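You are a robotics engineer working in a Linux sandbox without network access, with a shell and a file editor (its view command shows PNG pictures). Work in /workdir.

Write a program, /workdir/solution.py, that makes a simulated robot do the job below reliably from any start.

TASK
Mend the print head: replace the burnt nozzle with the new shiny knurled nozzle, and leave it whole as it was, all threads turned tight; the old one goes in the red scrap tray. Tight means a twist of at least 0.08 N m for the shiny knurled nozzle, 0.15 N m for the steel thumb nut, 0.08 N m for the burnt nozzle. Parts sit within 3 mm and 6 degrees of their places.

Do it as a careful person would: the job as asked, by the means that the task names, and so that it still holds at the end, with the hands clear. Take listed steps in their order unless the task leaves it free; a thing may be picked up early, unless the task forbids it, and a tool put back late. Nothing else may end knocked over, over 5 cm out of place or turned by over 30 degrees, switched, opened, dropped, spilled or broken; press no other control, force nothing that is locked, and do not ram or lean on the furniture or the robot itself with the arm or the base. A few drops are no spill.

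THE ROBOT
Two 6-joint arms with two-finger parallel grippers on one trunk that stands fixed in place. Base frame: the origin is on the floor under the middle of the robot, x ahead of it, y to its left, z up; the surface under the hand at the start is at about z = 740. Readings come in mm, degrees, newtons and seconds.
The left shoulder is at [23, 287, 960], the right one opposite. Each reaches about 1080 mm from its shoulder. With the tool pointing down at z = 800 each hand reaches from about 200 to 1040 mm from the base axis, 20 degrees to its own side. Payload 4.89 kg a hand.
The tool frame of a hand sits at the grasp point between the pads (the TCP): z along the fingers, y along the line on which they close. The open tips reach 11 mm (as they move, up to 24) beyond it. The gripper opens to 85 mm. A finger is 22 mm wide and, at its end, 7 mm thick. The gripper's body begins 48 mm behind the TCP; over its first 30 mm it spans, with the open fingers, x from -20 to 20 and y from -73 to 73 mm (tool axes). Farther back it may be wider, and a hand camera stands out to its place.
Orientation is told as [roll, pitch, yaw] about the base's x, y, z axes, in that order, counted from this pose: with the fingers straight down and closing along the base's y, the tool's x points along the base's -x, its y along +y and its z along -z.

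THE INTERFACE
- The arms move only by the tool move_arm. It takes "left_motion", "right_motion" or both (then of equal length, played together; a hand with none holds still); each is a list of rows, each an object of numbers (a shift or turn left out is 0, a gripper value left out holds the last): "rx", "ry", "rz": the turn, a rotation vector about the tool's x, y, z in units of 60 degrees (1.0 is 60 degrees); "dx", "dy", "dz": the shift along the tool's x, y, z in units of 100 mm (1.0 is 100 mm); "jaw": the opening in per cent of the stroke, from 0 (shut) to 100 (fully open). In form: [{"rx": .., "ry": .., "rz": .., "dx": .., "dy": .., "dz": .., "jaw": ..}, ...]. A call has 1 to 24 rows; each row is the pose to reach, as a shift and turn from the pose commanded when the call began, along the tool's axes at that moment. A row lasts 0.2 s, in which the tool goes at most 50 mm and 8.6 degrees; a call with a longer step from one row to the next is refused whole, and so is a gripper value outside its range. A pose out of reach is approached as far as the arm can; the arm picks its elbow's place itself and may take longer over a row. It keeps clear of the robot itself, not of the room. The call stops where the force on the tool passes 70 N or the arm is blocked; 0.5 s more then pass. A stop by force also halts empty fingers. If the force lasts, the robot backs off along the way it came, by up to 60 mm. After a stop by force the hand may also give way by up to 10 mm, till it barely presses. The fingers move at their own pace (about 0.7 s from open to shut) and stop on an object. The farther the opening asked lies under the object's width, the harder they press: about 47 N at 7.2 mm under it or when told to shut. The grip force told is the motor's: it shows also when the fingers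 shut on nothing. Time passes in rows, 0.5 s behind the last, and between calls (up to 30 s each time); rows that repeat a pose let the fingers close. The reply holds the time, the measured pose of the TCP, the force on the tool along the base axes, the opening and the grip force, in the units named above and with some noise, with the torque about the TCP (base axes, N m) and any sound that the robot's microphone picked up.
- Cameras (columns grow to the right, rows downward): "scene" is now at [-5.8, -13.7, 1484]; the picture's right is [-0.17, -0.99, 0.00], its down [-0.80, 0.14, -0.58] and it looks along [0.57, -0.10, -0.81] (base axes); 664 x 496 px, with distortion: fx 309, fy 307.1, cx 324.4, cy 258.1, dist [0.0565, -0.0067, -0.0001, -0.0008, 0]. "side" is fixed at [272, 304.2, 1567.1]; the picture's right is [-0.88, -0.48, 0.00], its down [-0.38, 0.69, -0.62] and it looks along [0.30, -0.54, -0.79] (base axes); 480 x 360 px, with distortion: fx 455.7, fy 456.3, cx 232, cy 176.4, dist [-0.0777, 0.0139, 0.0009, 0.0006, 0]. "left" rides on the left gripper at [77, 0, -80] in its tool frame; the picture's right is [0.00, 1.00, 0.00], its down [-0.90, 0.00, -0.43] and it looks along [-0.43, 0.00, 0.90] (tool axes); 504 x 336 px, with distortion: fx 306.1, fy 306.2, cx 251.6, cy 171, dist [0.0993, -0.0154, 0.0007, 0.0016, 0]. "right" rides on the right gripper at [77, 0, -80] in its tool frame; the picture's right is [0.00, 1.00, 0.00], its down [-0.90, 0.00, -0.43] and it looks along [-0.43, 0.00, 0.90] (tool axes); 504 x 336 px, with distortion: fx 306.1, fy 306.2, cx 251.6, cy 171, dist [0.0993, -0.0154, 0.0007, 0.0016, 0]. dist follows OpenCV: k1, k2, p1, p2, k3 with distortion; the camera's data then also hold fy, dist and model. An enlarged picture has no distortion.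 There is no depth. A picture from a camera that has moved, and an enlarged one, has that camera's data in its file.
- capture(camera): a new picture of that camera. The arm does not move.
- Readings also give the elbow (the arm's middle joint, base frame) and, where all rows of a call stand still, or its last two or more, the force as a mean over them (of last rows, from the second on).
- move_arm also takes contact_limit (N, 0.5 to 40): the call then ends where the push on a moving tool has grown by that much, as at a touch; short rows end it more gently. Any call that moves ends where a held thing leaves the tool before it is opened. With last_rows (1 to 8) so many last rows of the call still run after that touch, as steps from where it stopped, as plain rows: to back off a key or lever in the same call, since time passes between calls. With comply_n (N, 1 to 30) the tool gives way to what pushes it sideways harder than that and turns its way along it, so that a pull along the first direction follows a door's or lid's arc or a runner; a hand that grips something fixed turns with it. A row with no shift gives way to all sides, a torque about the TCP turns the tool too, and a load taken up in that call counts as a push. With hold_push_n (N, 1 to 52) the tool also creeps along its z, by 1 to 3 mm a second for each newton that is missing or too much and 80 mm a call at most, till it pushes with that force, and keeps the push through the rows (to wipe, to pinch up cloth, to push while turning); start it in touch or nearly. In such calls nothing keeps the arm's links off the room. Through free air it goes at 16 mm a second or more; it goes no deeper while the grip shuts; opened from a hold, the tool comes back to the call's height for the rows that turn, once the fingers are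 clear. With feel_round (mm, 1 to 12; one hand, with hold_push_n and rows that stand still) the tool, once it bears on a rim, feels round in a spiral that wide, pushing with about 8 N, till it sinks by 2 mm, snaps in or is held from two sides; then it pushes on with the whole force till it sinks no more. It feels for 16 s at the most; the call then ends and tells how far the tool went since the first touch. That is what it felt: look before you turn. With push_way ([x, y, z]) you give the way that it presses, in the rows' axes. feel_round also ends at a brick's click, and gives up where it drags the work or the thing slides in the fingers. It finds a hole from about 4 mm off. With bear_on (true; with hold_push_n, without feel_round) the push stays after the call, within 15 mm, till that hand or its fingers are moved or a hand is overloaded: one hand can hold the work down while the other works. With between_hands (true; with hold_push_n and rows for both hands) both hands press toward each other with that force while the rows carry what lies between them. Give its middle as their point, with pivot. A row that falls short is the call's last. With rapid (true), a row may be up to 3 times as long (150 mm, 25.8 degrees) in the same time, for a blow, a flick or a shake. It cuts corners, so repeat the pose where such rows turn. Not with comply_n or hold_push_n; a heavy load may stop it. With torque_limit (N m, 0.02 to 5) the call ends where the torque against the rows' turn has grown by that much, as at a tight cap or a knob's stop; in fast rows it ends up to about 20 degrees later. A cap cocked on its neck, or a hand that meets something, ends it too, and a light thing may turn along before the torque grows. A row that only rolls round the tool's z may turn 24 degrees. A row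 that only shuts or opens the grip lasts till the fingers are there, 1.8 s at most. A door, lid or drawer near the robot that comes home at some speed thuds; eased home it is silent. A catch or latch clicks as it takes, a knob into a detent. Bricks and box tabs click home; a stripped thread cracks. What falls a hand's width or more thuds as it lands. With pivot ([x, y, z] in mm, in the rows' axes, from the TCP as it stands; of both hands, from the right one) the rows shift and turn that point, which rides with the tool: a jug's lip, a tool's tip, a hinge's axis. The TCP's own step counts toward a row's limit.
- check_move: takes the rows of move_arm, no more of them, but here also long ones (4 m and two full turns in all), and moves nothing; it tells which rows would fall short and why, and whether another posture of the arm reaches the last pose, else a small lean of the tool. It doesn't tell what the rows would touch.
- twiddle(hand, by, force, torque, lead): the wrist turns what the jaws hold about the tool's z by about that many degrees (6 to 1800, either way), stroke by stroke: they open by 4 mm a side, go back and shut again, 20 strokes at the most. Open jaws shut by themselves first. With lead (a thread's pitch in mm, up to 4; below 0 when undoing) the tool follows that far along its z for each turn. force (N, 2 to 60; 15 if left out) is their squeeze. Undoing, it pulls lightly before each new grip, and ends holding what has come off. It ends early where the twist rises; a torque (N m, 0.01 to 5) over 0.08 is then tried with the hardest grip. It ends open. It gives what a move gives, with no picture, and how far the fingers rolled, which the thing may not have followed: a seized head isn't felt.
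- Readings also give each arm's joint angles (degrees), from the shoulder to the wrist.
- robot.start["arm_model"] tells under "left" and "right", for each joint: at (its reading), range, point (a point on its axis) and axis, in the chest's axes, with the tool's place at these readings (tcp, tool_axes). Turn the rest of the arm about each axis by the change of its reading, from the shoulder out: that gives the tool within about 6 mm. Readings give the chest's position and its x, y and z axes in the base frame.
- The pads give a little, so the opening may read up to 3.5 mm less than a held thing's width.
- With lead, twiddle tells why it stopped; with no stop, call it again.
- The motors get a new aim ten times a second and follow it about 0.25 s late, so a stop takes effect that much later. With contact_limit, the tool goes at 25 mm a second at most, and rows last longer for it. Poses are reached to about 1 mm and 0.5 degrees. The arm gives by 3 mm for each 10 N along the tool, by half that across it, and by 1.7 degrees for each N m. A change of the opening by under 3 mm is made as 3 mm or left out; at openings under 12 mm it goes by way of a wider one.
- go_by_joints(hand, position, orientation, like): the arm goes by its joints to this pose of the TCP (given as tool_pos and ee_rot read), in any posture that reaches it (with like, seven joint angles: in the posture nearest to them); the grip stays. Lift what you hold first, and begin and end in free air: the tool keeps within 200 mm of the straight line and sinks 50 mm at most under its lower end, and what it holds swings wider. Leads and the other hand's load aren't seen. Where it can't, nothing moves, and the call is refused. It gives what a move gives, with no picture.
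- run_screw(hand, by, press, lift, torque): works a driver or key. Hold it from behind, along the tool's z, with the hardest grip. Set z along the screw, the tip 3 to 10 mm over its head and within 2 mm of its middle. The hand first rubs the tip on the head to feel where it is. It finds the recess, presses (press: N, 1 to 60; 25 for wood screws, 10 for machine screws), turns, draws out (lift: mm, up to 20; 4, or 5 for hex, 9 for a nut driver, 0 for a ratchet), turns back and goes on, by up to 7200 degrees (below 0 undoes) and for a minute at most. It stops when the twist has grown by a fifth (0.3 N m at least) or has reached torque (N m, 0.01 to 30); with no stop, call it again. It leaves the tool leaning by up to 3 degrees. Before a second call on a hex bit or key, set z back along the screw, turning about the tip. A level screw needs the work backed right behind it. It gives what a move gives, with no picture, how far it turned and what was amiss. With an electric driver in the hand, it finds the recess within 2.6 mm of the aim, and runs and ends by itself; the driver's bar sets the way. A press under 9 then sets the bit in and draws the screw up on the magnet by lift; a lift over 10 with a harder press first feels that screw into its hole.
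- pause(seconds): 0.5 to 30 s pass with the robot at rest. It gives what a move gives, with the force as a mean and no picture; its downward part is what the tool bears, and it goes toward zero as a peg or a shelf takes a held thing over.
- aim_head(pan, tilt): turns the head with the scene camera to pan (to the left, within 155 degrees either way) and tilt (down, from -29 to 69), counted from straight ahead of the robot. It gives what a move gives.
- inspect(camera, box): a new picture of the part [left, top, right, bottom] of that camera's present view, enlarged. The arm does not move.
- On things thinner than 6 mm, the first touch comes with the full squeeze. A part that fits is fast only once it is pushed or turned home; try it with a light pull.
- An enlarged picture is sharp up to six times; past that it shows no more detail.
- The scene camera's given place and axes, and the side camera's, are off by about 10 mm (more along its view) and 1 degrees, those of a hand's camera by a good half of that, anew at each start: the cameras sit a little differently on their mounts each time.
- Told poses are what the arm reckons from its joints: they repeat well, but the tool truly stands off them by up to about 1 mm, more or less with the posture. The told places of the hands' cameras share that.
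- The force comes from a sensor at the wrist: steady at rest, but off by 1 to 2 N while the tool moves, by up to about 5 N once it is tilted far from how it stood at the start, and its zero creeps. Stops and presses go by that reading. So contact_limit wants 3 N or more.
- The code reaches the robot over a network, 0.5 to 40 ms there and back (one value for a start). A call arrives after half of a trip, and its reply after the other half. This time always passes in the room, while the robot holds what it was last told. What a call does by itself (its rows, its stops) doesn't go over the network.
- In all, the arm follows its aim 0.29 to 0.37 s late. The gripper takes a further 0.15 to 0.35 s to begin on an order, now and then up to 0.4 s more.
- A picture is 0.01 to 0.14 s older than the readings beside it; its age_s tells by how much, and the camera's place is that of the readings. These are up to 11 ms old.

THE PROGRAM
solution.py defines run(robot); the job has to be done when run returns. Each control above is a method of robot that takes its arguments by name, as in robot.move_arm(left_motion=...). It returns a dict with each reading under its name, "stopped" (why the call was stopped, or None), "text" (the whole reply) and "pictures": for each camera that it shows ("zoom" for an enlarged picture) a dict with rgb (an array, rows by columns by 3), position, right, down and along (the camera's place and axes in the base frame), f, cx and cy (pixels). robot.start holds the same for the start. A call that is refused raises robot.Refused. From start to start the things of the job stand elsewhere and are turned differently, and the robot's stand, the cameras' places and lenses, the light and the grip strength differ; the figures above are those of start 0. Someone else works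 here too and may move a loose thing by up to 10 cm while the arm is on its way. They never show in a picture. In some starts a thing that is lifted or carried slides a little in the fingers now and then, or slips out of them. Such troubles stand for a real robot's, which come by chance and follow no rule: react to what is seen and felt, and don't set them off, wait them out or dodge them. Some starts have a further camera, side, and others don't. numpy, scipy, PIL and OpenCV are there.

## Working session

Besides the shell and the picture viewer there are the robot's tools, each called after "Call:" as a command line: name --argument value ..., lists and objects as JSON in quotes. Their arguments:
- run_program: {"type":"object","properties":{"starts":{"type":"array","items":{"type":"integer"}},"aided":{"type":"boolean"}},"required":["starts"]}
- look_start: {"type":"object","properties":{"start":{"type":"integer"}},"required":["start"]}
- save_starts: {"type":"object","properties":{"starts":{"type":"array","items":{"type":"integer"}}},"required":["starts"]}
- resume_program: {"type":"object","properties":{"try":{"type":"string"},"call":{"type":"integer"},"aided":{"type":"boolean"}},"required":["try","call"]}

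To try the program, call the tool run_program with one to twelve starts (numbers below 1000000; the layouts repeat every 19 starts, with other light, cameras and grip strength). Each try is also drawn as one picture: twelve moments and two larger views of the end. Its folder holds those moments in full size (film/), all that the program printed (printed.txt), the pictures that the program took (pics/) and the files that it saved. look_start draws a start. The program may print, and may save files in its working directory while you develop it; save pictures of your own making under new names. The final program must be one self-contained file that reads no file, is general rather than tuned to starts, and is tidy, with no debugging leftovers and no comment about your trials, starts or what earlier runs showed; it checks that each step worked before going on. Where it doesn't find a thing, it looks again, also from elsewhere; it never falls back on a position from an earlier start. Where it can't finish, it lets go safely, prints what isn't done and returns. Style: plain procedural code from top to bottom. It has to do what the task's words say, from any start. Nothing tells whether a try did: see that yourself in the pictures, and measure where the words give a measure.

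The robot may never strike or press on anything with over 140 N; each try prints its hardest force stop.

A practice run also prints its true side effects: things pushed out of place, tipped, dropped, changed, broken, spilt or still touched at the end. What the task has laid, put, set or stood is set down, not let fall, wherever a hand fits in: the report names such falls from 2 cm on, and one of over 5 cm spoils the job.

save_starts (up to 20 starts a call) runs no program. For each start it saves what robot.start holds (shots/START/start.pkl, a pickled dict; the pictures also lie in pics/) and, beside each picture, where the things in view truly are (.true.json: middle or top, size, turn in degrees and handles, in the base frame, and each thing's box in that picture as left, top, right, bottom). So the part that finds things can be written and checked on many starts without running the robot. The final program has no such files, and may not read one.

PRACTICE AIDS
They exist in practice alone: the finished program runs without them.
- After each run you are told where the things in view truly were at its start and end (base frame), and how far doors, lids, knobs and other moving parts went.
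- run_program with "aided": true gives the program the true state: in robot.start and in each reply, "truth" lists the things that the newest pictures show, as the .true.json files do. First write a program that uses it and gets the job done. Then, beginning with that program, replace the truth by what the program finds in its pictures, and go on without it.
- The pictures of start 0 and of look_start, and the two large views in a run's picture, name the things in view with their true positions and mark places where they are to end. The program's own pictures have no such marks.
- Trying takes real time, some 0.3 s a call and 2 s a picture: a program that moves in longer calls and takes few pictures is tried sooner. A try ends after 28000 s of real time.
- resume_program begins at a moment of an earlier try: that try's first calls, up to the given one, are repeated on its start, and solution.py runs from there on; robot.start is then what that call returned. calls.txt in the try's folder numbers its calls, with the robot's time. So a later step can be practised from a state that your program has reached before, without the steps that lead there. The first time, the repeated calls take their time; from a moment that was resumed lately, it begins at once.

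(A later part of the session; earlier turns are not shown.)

View /workdir/runs/043_start202/film.png

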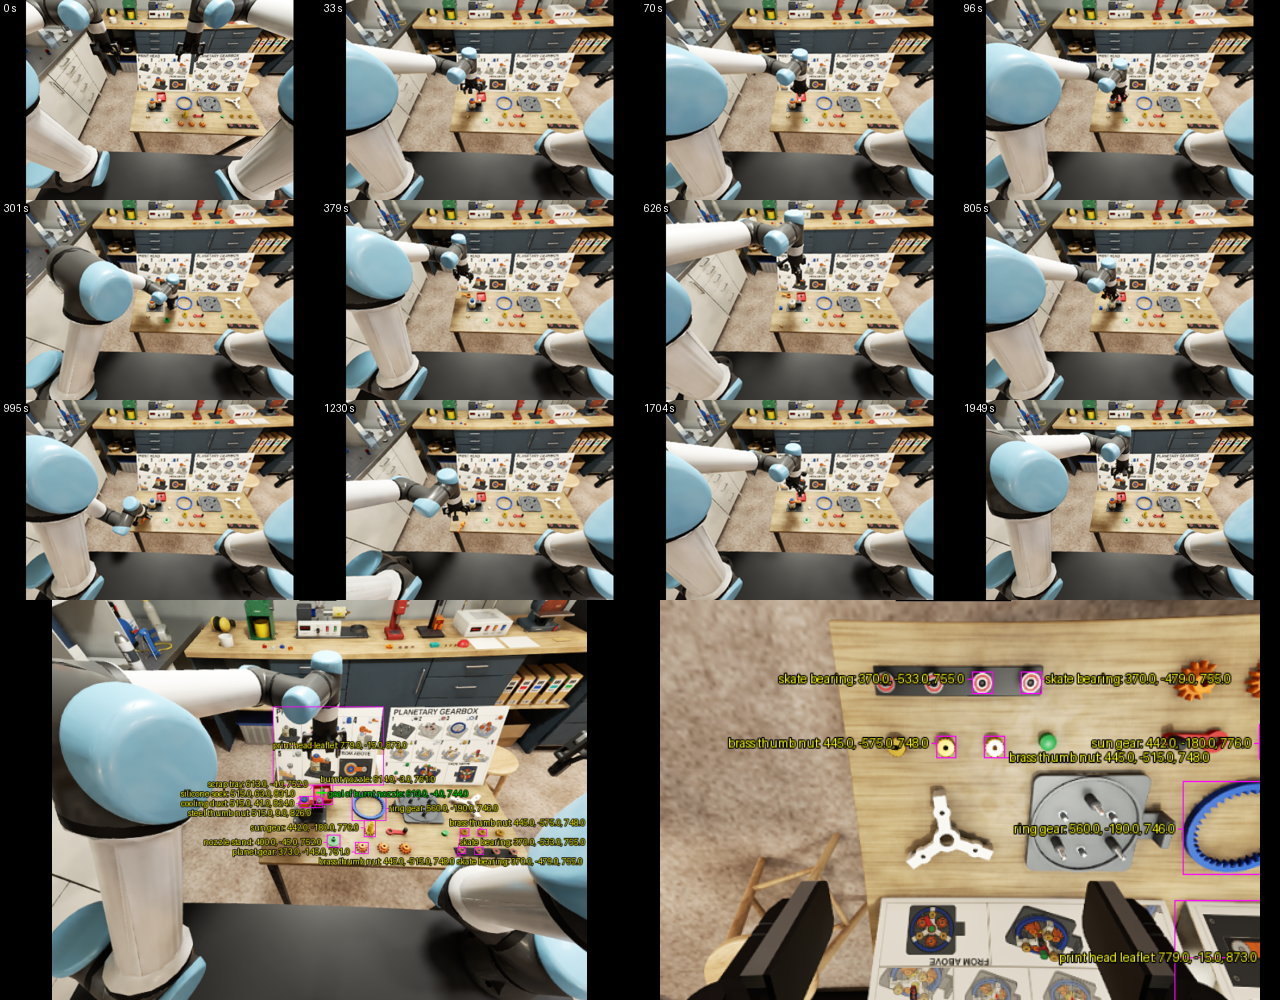

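```bash
cd /workdir && head -3 runs/043_start202/calls.txt | cut -c1-300; ls runs/043_start202/pics | head -5; ls runs/043_start202/pics | wc -l; cat pv.py; cat src/dev.py; sed -n 440,560p runs/043_start202/calls.txt | cut -c1-170
```

```text
1 0.1 s capture
2 4.7 s move_arm
3 4.7 s capture
000_left.json
000_left.png
000_right.json
000_right.png
000_scene.json
342
# pv.py run from to [cols]: montage of the program's pictures
import sys,glob,json,cv2,numpy as np
run,a,b=sys.argv[1],int(sys.argv[2]),int(sys.argv[3]); cols=int(sys.argv[4]) if len(sys.argv)>4 else 6
fs=sorted((int(f.split('/')[-1].split('_')[0]),f) for f in glob.glob(f'runs/{run}/pics/*.png')); fs=[x for x in fs if a<=x[0]<=b][:cols*5]
W,H=1800//cols,1200//cols; M=np.zeros(((len(fs)+cols-1)//cols*H,cols*W,3),np.uint8)
for k,(n,f) in enumerate(fs):
    i=cv2.resize(cv2.imread(f),(W,H),interpolation=cv2.INTER_AREA); j=json.load(open(f[:-3]+'json'))
    cv2.putText(i,'%d %s'%(n,np.round(j['position']).astype(int)),(3,13),0,0.45,(255,0,255),1); M[k//cols*H:k//cols*H+H,k%cols*W:k%cols*W+W]=i
cv2.imwrite('m.png',M)


# ================================================================= dev harness
import pickle, traceback, time as _time, builtins
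np.set_printoptions(precision=2,suppress=True,linewidth=170)
DV=SimpleNamespace(calls=0,truth={},shots=[],log=open('log.txt','w'),maps=[],notes=[],ctx=[],inject={})
def log(*a): builtins.print('[%d %.0f]'%(DV.calls,S.now['time_s']),*a,file=DV.log,flush=True)
def print(*a):
    log('>>>',*a)
    if not str(a[0]).startswith('Done'): builtins.print('[%d]'%DV.calls,*a)
TNAME={'thumb nut':'steel thumb nut','cooling duct':'cooling duct','silicone sock':'silicone sock','burnt nozzle':'burnt nozzle','new nozzle':'shiny knurled nozzle','scrap tray':'scrap tray'}
def truth_err(thing,pose):
    t=DV.truth.get(TNAME.get(getattr(thing,'name',''),''))
    if not t or pose is None: return ''
    return 'err %s truetilt %s'%(bounds(thing,pose)[0]-t['centre'],t['tilt'])
_act=act
def act(control,**a):
    DV.calls+=1
    if DV.calls>2500: raise RuntimeError('too many calls')
    r=_act(control,**a)
    for t in r.get('truth') or []: DV.truth[t['name']]=t
    if control in('capture','inspect'):
        pic=r['pictures']['zoom' if control=='inspect' else a['camera']]
        p={k:v for k,v in pic.items() if k!='rgb'}; p['png']=cv2.imencode('.png',pic['rgb'])[1]
        DV.shots.append(dict(tag=' '.join(DV.ctx[-2:]),pic=p,tcp=tcp(),R=hand_frame(),w=jaw_width(),truth=dict(DV.truth),call=DV.calls,err=S.mount_error.copy(),held=S.held,head=HEAD.pose,fits=[]))
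    else:
        ex=[l for l in r['text'].split('\n') if not l.startswith(('left_','right_','chest','head pan','time_s','left joints','right joints'))]
        if ex and ex!=['every row is in reach']: log('   ',control,' | '.join(ex).replace('the force on the tool changed by as much as was asked; the commanded pose now lies on the row\'s line, as far along as the tool got','touch')[:300],'F',S.now['left_contact_force'],'M',S.now['left_moment'][2],'w',jaw_width(),'z',tcp()[2],(tcp()-HEAD.pose[0]).round() if 'left the tool' in r['text'] else '')
    return r
def wrap(name,show=None,before=None):
    f=globals()[name]
    def g(*a,**k):
        DV.ctx.append(name+(':'+a[0].name if a and hasattr(a[0],'name') else ''))
        if before: before(*a,**k)
        try: r=f(*a,**k)
        finally: tag=DV.ctx.pop()
        if show:
            x=show(r,*a,**k)
            if x is not None: log(tag,x)
        return r
    globals()[name]=g
def P(pose): return None if pose is None else '%s tilt %.1f az %.0f yaw %.1f'%(pose[0]-(HEAD.pose[0] if HEAD.pose else 0),tilt_of(pose[1]),heading(pose[1][:,2]),heading(pose[1][:,0]))
def H(pose): return '%s pitch %.1f roll %.1f yaw %.1f'%(pose[0],pitch_of(pose[1]),np.degrees(np.arcsin(pose[1][1,2])),heading(pose[1][:,0]))
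_refine=refine
def refine(pictures,shape,pose,freedom):
    q,r=_refine(pictures,shape,pose,freedom)
    DV.notes.append('%.2f'%q); DV.shots[-1]['fits'].append((getattr(shape,'name','whole'),q,r))
    return q,r
def notes():
    n=' '.join(DV.notes); DV.notes.clear(); return 'q['+n+']'
def held_truth():
    t=DV.truth.get(TNAME[S.part.name])
    return '' if not t else 'err %s truetilt %s'%(bounds(S.part,S.held)[0]-(t['centre']-tcp())@hand_frame(),t['tilt'])
wrap('find_head',lambda r:(P(HEAD.pose),HEAD.pose[0],notes()))
wrap('calibrate',lambda r,p,d:(S.mount_error,HEAD.pose[0],round(heading(HEAD.pose[1][:,0]),2)))
wrap('examine',lambda r,t,p:'%s -> %s %s %s'%((p-HEAD.pose[0]).round(),P(r),notes(),truth_err(t,r)))
def keep_map(r,c):
    DV.maps.append(dict(call=DV.calls,bare=np.packbits(S.bare),colours=S.colours.astype(np.float16),clutter=S.clutter.astype(np.uint16),head=HEAD.pose,tone=S.table_tone,truth=dict(DV.truth))); return S.table_tone
wrap('survey',keep_map)
wrap('likely_places',lambda r,t:([(x-HEAD.pose[0])[:2].round().tolist() for x in r[:5]],'true',(np.array(DV.truth[TNAME[t.name]]['centre'])-HEAD.pose[0]).round() if TNAME[t.name] in DV.truth else ''))
wrap('first_in_reach',lambda r,*a:'score %.1f hand %s angles %s %s'%(r[0],r[1]-HEAD.pose[0],np.array(r[2]),(H(r[3])+' gap %.1f'%r[4] if len(r)>4 else r[3]) if len(r)>3 else ''))
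wrap('still_there',lambda r,t:'%s %s %s'%(r,notes(),truth_err(t,t.pose)))
wrap('pick_up',lambda r,p:'%s w %.1f %s %s'%(H(S.held),jaw_width(),notes(),held_truth()))
wrap('check_hold',lambda r:'%s %s w %.1f gf %.0f %s %s'%(r,H(S.held),jaw_width(),S.now['left_finger_force'],notes(),held_truth()))
wrap('release',None,lambda:log('release',S.part.name,'low %.1f'%(lowest_point(S.part,(tcp()+hand_frame()@S.held[0],hand_frame()@S.held[1]))-S.table),'at',tcp()+hand_frame()@S.held[0]-seat_of(S.part)[0]))
wrap('push_clear',lambda r,p:'F %s'%S.now['left_contact_force']); wrap('topple_duct',lambda r:'')
for n in('pull_off','lower_onto_seat','press_sock','measure_head'): wrap(n)
wrap('tighten',lambda r,p:'')
wrap('free_height',lambda r,a,b:DV.notes.append('h%.0f'%r)); _fh=free_height
wrap('carry',lambda r,*a:'%s to %s %s'%(S.part.name,(tcp()-HEAD.pose[0]).round(),notes()))
_move=move
def move(place,angles=None,*a,**k):
    r=_move(place,angles,*a,**k)
    if DV.ctx and DV.ctx[-1].startswith('tighten') and jaw_width()<24 and angles is not None: log('   proof',S.now['left_moment'][2],jaw_width())
    return r
_run=run
def run(robot):
    DV.truth={t['name']:t for t in robot.start.get('truth') or []}; DV.truth0=dict(DV.truth)
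    try: _run(robot)
    except Exception: traceback.print_exc(); traceback.print_exc(file=DV.log)
    pickle.dump(dict(shots=DV.shots,maps=DV.maps,truth0=DV.truth0),open('data.pkl','wb'))
440 1356.6 s move_arm
441 1356.6 s capture
442 1359.8 s move_arm
443 1359.9 s capture
444 1363.1 s move_arm
445 1363.1 s capture
446 1365.7 s move_arm
447 1365.7 s inspect
448 1376.7 s move_arm
449 1380.1 s move_arm
450 1380.2 s inspect
451 1387.8 s move_arm
452 1387.8 s inspect
453 1398.8 s move_arm
454 1398.8 s inspect
455 1405.4 s move_arm
456 1405.5 s inspect
457 1413.0 s move_arm
458 1413.1 s inspect
459 1416.7 s move_arm
460 1416.7 s inspect
461 1427.4 s move_arm
462 1428.7 s move_arm
463 1428.7 s inspect
464 1436.2 s move_arm
465 1436.2 s inspect
466 1444.4 s move_arm
467 1444.4 s inspect
468 1453.4 s move_arm
469 1456.8 s move_arm
470 1456.9 s inspect
471 1464.9 s move_arm
472 1466.9 s move_arm
473 1466.9 s inspect
474 1477.8 s move_arm
475 1477.9 s inspect
476 1484.4 s move_arm
477 1484.5 s inspect
478 1490.3 s move_arm
479 1490.3 s inspect
480 1498.6 s move_arm
481 1498.6 s capture
482 1501.8 s move_arm
483 1501.9 s capture
484 1505.1 s move_arm
485 1505.1 s capture
486 1508.3 s move_arm
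487 1508.3 s capture
488 1513.9 s move_arm
489 1513.9 s inspect
490 1521.6 s move_arm
491 1521.6 s inspect
492 1530.9 s move_arm
493 1534.3 s move_arm
494 1534.3 s inspect
495 1539.1 s move_arm
496 1539.2 s inspect
497 1546.5 s move_arm
498 1546.5 s inspect
499 1549.9 s move_arm
500 1550.0 s inspect
501 1558.7 s move_arm
502 1558.7 s inspect
503 1562.4 s move_arm
504 1562.4 s capture
505 1565.6 s move_arm
506 1565.6 s capture
507 1568.8 s move_arm
508 1568.9 s capture
509 1572.1 s move_arm
510 1572.1 s capture
511 1574.2 s move_arm
512 1574.2 s inspect
513 1584.5 s move_arm
514 1587.9 s move_arm
515 1587.9 s inspect
516 1593.4 s move_arm
517 1593.5 s capture
518 1596.7 s move_arm
519 1596.7 s capture
520 1599.9 s move_arm
521 1599.9 s capture
522 1603.2 s move_arm
523 1603.2 s capture
524 1608.3 s move_arm
525 1612.5 s move_arm
526 1614.8 s move_arm
527 1617.7 s move_arm
528 1619.7 s move_arm
529 1620.7 s move_arm
530 1621.9 s move_arm
531 1623.1 s move_arm
532 1624.9 s move_arm
533 1624.9 s inspect
534 1635.8 s move_arm
535 1639.2 s move_arm
536 1639.2 s inspect
537 1641.7 s check_move
538 1645.7 s move_arm
539 1648.3 s move_arm
540 1651.1 s move_arm
541 1651.1 s inspect
542 1652.2 s move_arm
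543 1654.8 s move_arm
544 1656.8 s move_arm
545 1658.2 s move_arm
546 1659.2 s move_arm
547 1660.7 s move_arm
548 1664.1 s move_arm
549 1665.3 s move_arm
550 1667.5 s move_arm
551 1668.5 s move_arm
552 1668.5 s inspect
553 1670.3 s move_arm
554 1674.4 s move_arm
555 1676.6 s move_arm
556 1676.6 s inspect
557 1678.6 s move_arm
558 1681.8 s move_arm
559 1683.5 s move_arm
560 1683.6 s inspect
```

```bash
cd /workdir && sed -n 375,440p runs/043_start202/calls.txt | paste - - - - | cut -c1-170; ls runs/043_start202/pics/*.png | sed 's/.*\///' | tr '\n' ' '
```

```text
375 1175.2 s move_arm	376 1175.2 s inspect	377 1183.5 s move_arm	378 1183.5 s inspect
379 1193.1 s move_arm	380 1193.2 s capture	381 1196.4 s move_arm	382 1196.4 s capture
383 1199.6 s move_arm	384 1199.6 s capture	385 1202.8 s move_arm	386 1202.9 s capture
387 1208.3 s move_arm	388 1208.3 s inspect	389 1218.0 s move_arm	390 1218.0 s inspect
391 1229.7 s move_arm	392 1233.2 s move_arm	393 1233.2 s inspect	394 1239.0 s move_arm
395 1239.0 s inspect	396 1248.2 s move_arm	397 1248.2 s inspect	398 1252.2 s move_arm
399 1252.2 s inspect	400 1262.2 s move_arm	401 1262.2 s inspect	402 1265.8 s move_arm
403 1265.8 s capture	404 1269.0 s move_arm	405 1269.0 s capture	406 1272.3 s move_arm
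407 1272.3 s capture	408 1275.5 s move_arm	409 1275.5 s capture	410 1277.6 s move_arm
411 1277.6 s inspect	412 1288.4 s move_arm	413 1291.8 s move_arm	414 1291.8 s inspect
415 1297.8 s move_arm	416 1297.8 s capture	417 1301.0 s move_arm	418 1301.1 s capture
419 1304.3 s move_arm	420 1304.3 s capture	421 1307.5 s move_arm	422 1307.5 s capture
423 1312.7 s move_arm	424 1316.9 s move_arm	425 1319.2 s move_arm	426 1322.0 s move_arm
427 1323.8 s move_arm	428 1324.8 s move_arm	429 1326.8 s move_arm	430 1328.0 s move_arm
431 1329.0 s move_arm	432 1330.2 s move_arm	433 1332.0 s move_arm	434 1332.0 s inspect
435 1343.1 s move_arm	436 1346.5 s move_arm	437 1346.5 s inspect	438 1353.4 s move_arm
439 1353.4 s capture	440 1356.6 s move_arm		
000_left.png 000_right.png 000_scene.png 000_side.png 001_left.png 003_scene.png 005_left.png 006_zoom.png 009_zoom.png 011_zoom.png 014_zoom.png 016_zoom.png 021_zoom.png 027_zoom.png 034_zoom.png 040_zoom.png 052_left.png 055_left.png 057_left.png 060_left.png 062_zoom.png 065_zoom.png 081_zoom.png 097_zoom.png 099_zoom.png 108_zoom.png 119_zoom.png 122_left.png 124_left.png 126_left.png 128_left.png 130_zoom.png 133_zoom.png 154_zoom.png 156_zoom.png 159_zoom.png 161_zoom.png 175_zoom.png 176_zoom.png 188_zoom.png 191_zoom.png 193_zoom.png 195_zoom.png 200_zoom.png 206_zoom.png 208_left.png 211_left.png 213_left.png 215_left.png 217_zoom.png 220_zoom.png 225_zoom.png 237_zoom.png 241_zoom.png 264_zoom.png 267_zoom.png 270_zoom.png 272_zoom.png 277_zoom.png 304_zoom.png 308_zoom.png 310_zoom.png 312_zoom.png 317_zoom.png 325_zoom.png 338_zoom.png 341_zoom.png 346_zoom.png 355_zoom.png 369_zoom.png 371_left.png 373_left.png 375_left.png 378_left.png 380_zoom.png 383_zoom.png 385_zoom.png 387_zoom.png 389_zoom.png 391_zoom.png 393_zoom.png 396_zoom.png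 399_zoom.png 401_zoom.png 403_zoom.png 406_zoom.png 409_zoom.png 412_zoom.png 414_zoom.png 416_zoom.png 418_left.png 420_left.png 422_left.png 424_left.png 426_zoom.png 428_zoom.png 432_zoom.png 434_zoom.png 436_zoom.png 438_zoom.png 440_zoom.png 442_left.png 444_left.png 446_left.png 448_left.png 450_zoom.png 453_zoom.png 456_left.png 458_left.png 460_left.png 462_left.png 474_zoom.png 477_zoom.png 479_left.png 481_left.png 483_left.png 485_left.png 487_zoom.png 491_zoom.png 493_zoom.png 495_zoom.png 497_zoom.png 499_zoom.png 501_zoom.png 504_zoom.png 506_zoom.png 508_zoom.png 512_zoom.png 515_zoom.png 517_zoom.png 519_zoom.png 521_zoom.png 523_left.png 525_left.png 527_left.png 529_left.png 531_zoom.png 533_zoom.png 537_zoom.png 539_zoom.png 541_zoom.png 543_zoom.png 545_zoom.png 547_left.png 549_left.png 551_left.png 553_left.png 555_zoom.png 558_zoom.png 560_left.png 562_left.png 564_left.png 566_left.png 577_zoom.png 580_zoom.png 585_zoom.png 596_zoom.png 600_zoom.png 604_zoom.png 612_zoom.png 615_zoom.png 618_zoom.png 620_zoom.png 626_zoom.png 637_zoom.png 660_zoom.png 662_zoom.png 664_zoom.png 666_zoom.png 668_zoom.png 670_zoom.png 
```

```bash
cd /workdir && python3 pv.py 043_start202 395 493 && cp m.png m_a.png && python3 pv.py 043_start202 494 604 && cp m.png m_b.png && python3 pv.py 043_start202 108 133 4 && cp m.png m_c.png
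```

```text
(no output)
```

View /workdir/m_a.png

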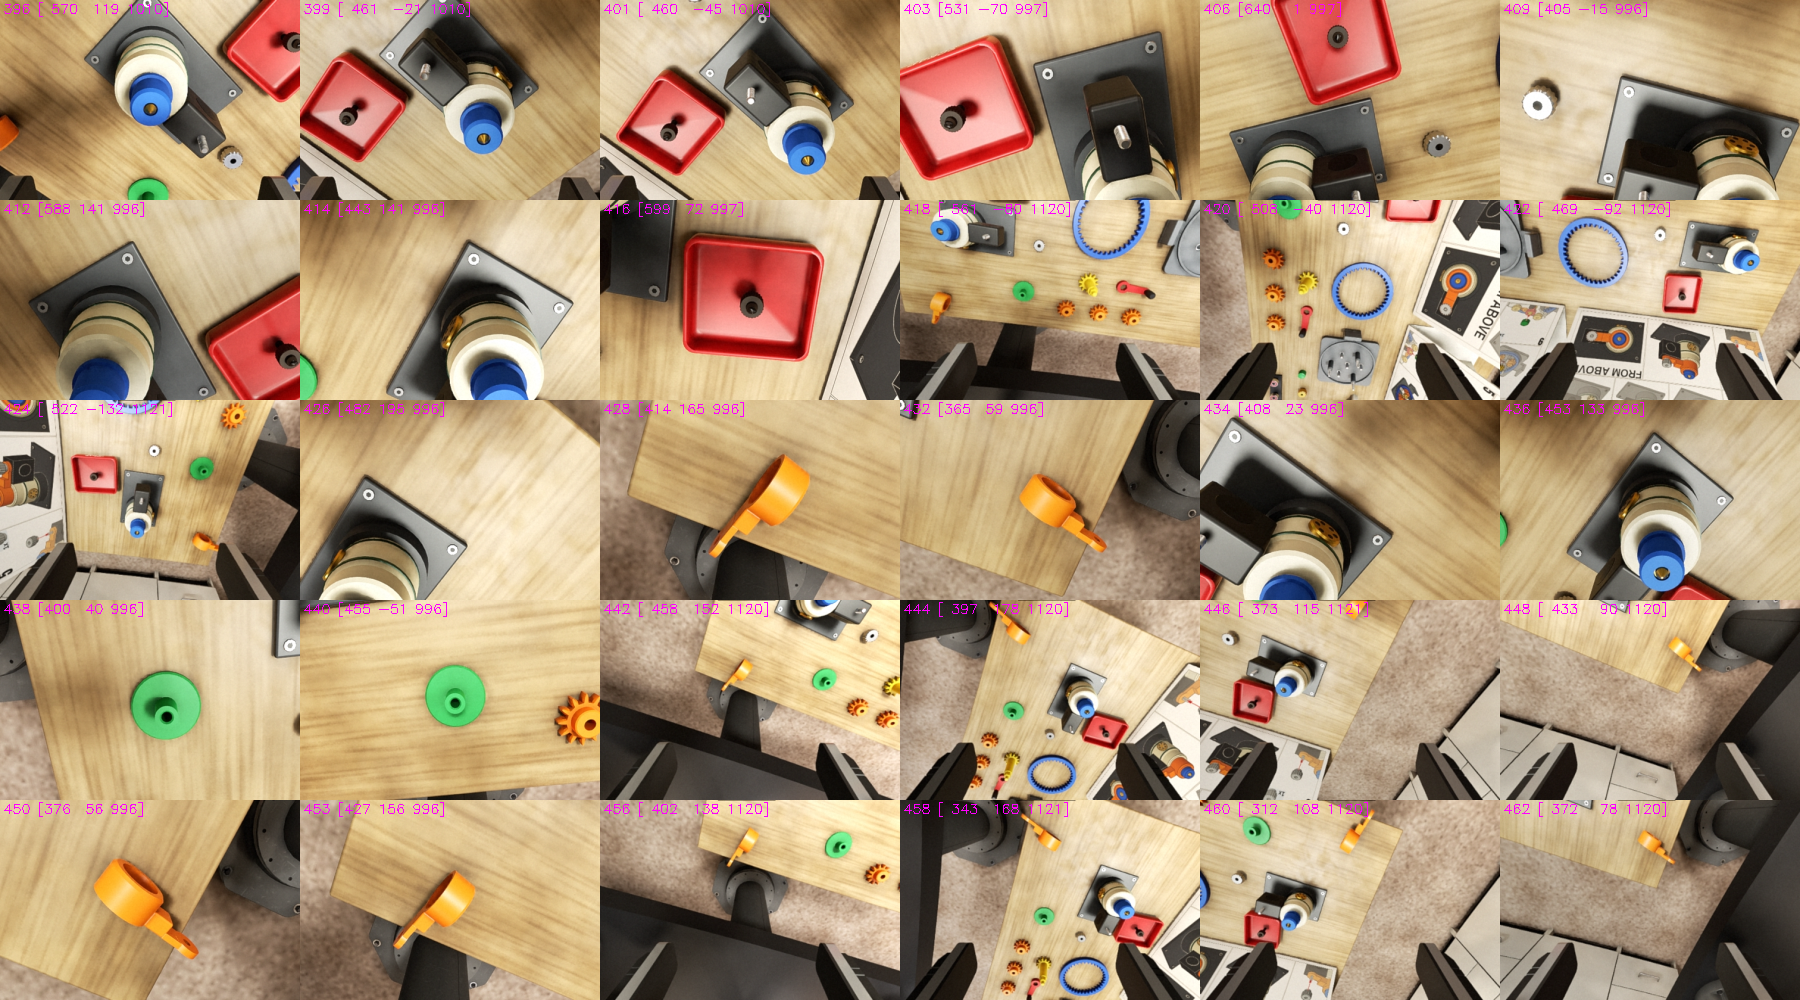

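View /workdir/m_b.png

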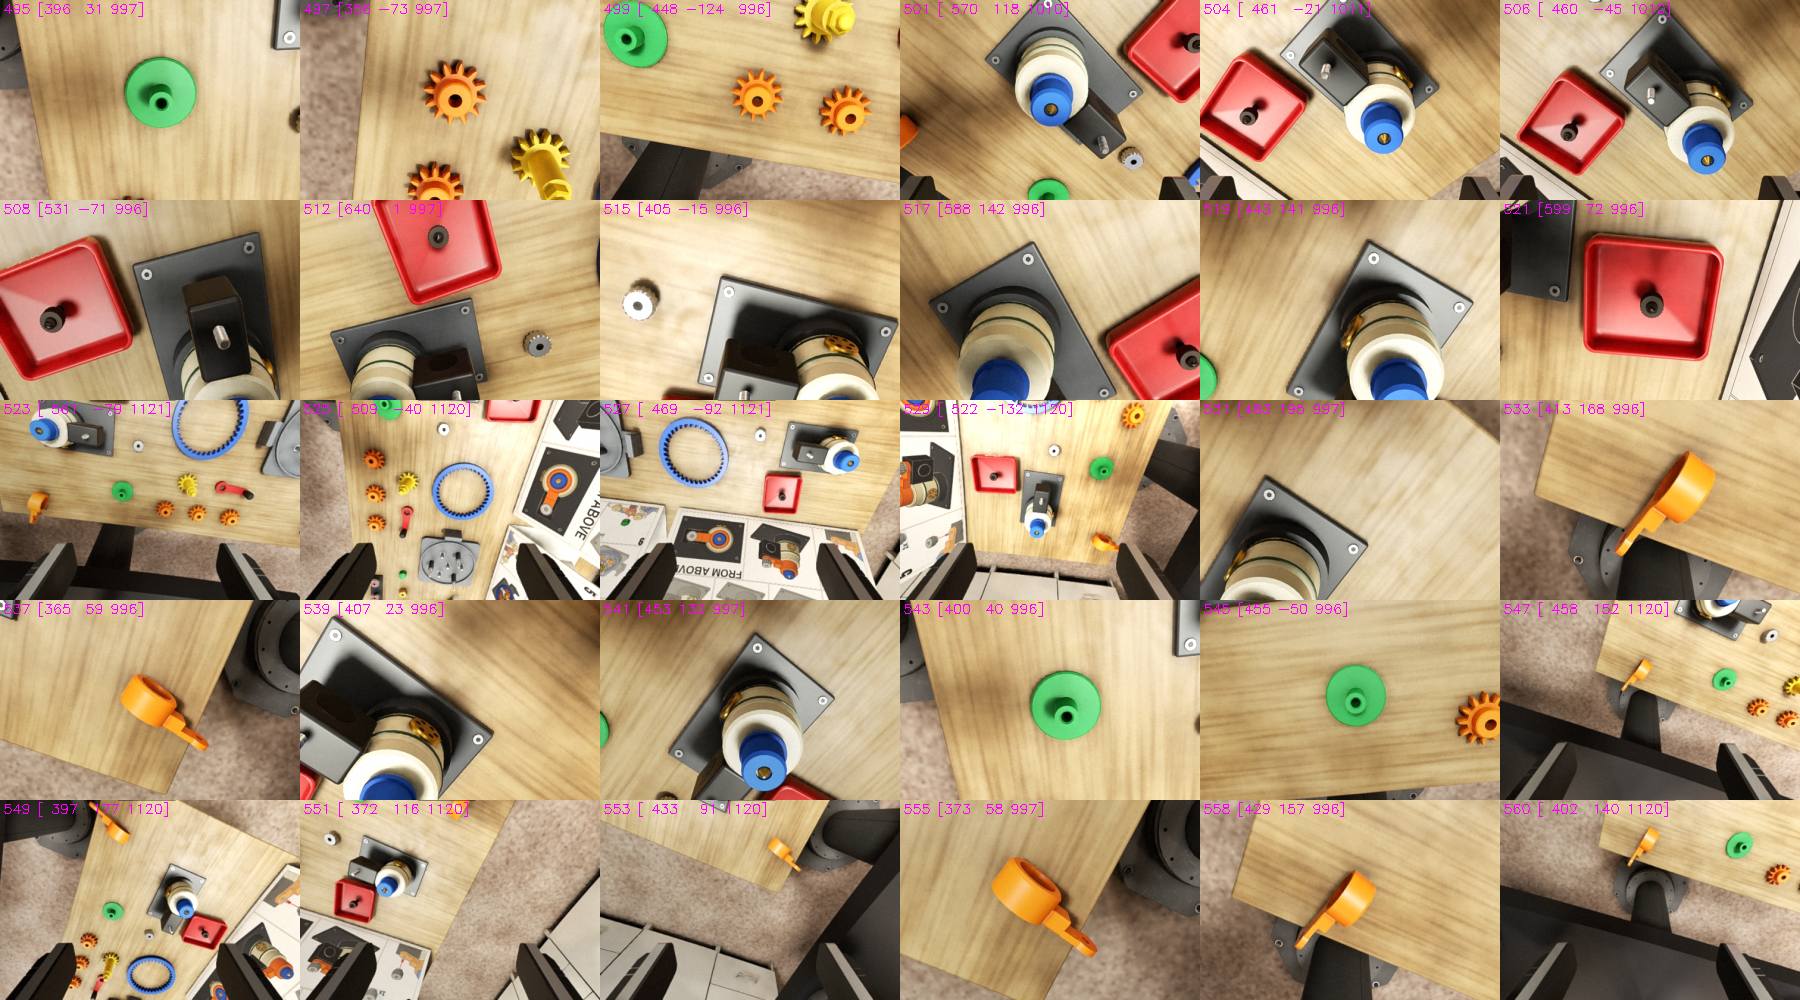

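View /workdir/m_c.png

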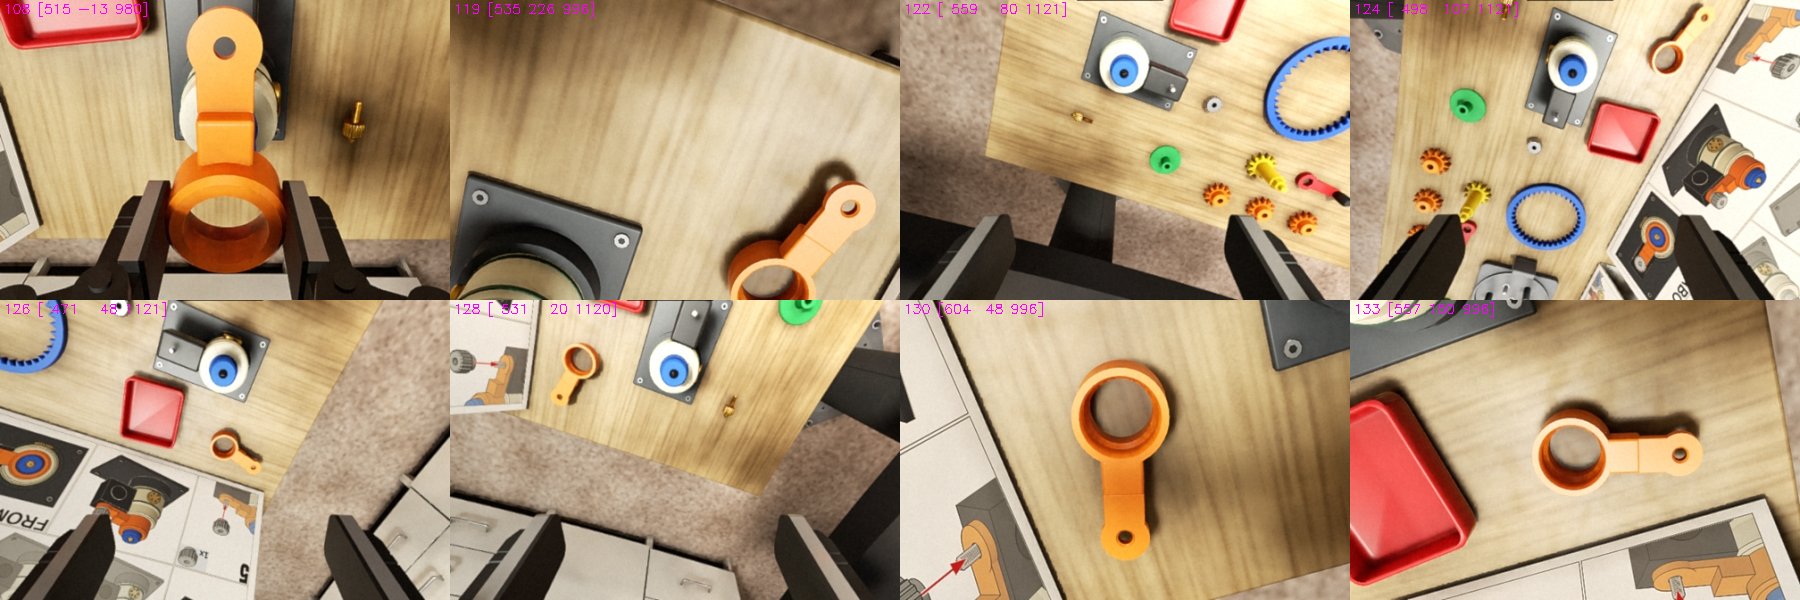

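```bash
cd /workdir && python3 pv.py 043_start202 335 393 5 && cp m.png m_a.png; for s in 204 210; do ls runs/043_start$s/pics/*.png | sed 's/.*\///;s/_zoom.png//' | tr '\n' ' '; echo; done
```

```text
000_left.png 000_right.png 000_scene.png 000_side.png 001_left.png 003_scene.png 005_left.png 006 009 011 014 016 021 027 034 040 052_left.png 055_left.png 057_left.png 060_left.png 062 065 081 094 097 106 120 122 143 146 149 152 166 167 181 185 187 189 194 205 209 231 234 236 239 245 280 282 287 314 317 320 323 329 339 347 350 352 355 360 371 394 396 398 401 403 407 
000_left.png 000_right.png 000_scene.png 000_side.png 001_left.png 003_scene.png 005_left.png 006 009 011 014 016 020 026 033 039 051_left.png 054_left.png 056_left.png 059_left.png 061 065 081 096 098 107 121 124 145 147 150 153 167 168 182 186 188 191 196 206 210 237 240 243 245 252 284 287 289 291 297 305 316 319 324 334 338 342 345 361 364 371 381 385 389 392 409 411 417 426 430 432_left.png 434_left.png 436_left.png 438_left.png 450 453 459 467 479 482 489 497 509 512 514_left.png 516_left.png 519_left.png 521_left.png 523 525 527_left.png 529_left.png 531_left.png 533_left.png 542 544 556 558 564 575 583 585 588 590 595 605 627 629 631 634 636 639 
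```

View /workdir/m_a.png

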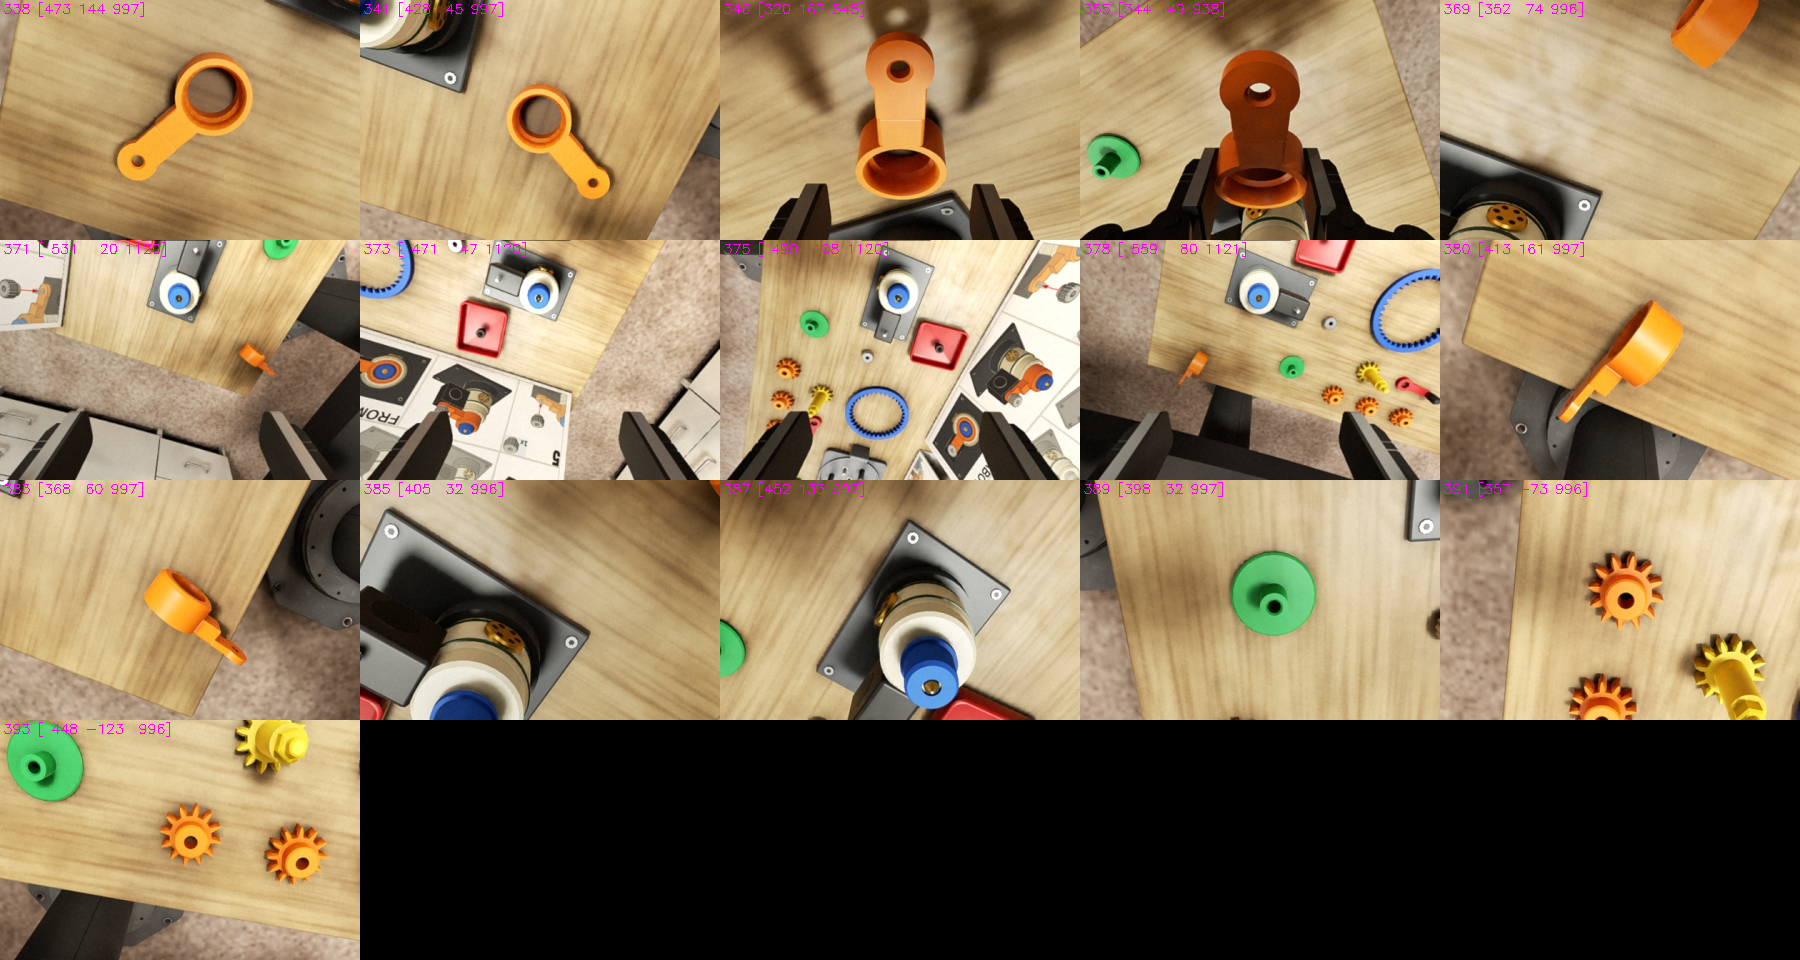

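```bash
cd /workdir && python3 pv.py 043_start204 275 352 5 && cp m.png m_a.png; python3 pv.py 043_start210 316 430 6 && cp m.png m_b.png; python3 pv.py 043_start210 431 590 6 && cp m.png m_c.png
```

```text
(no output)
```

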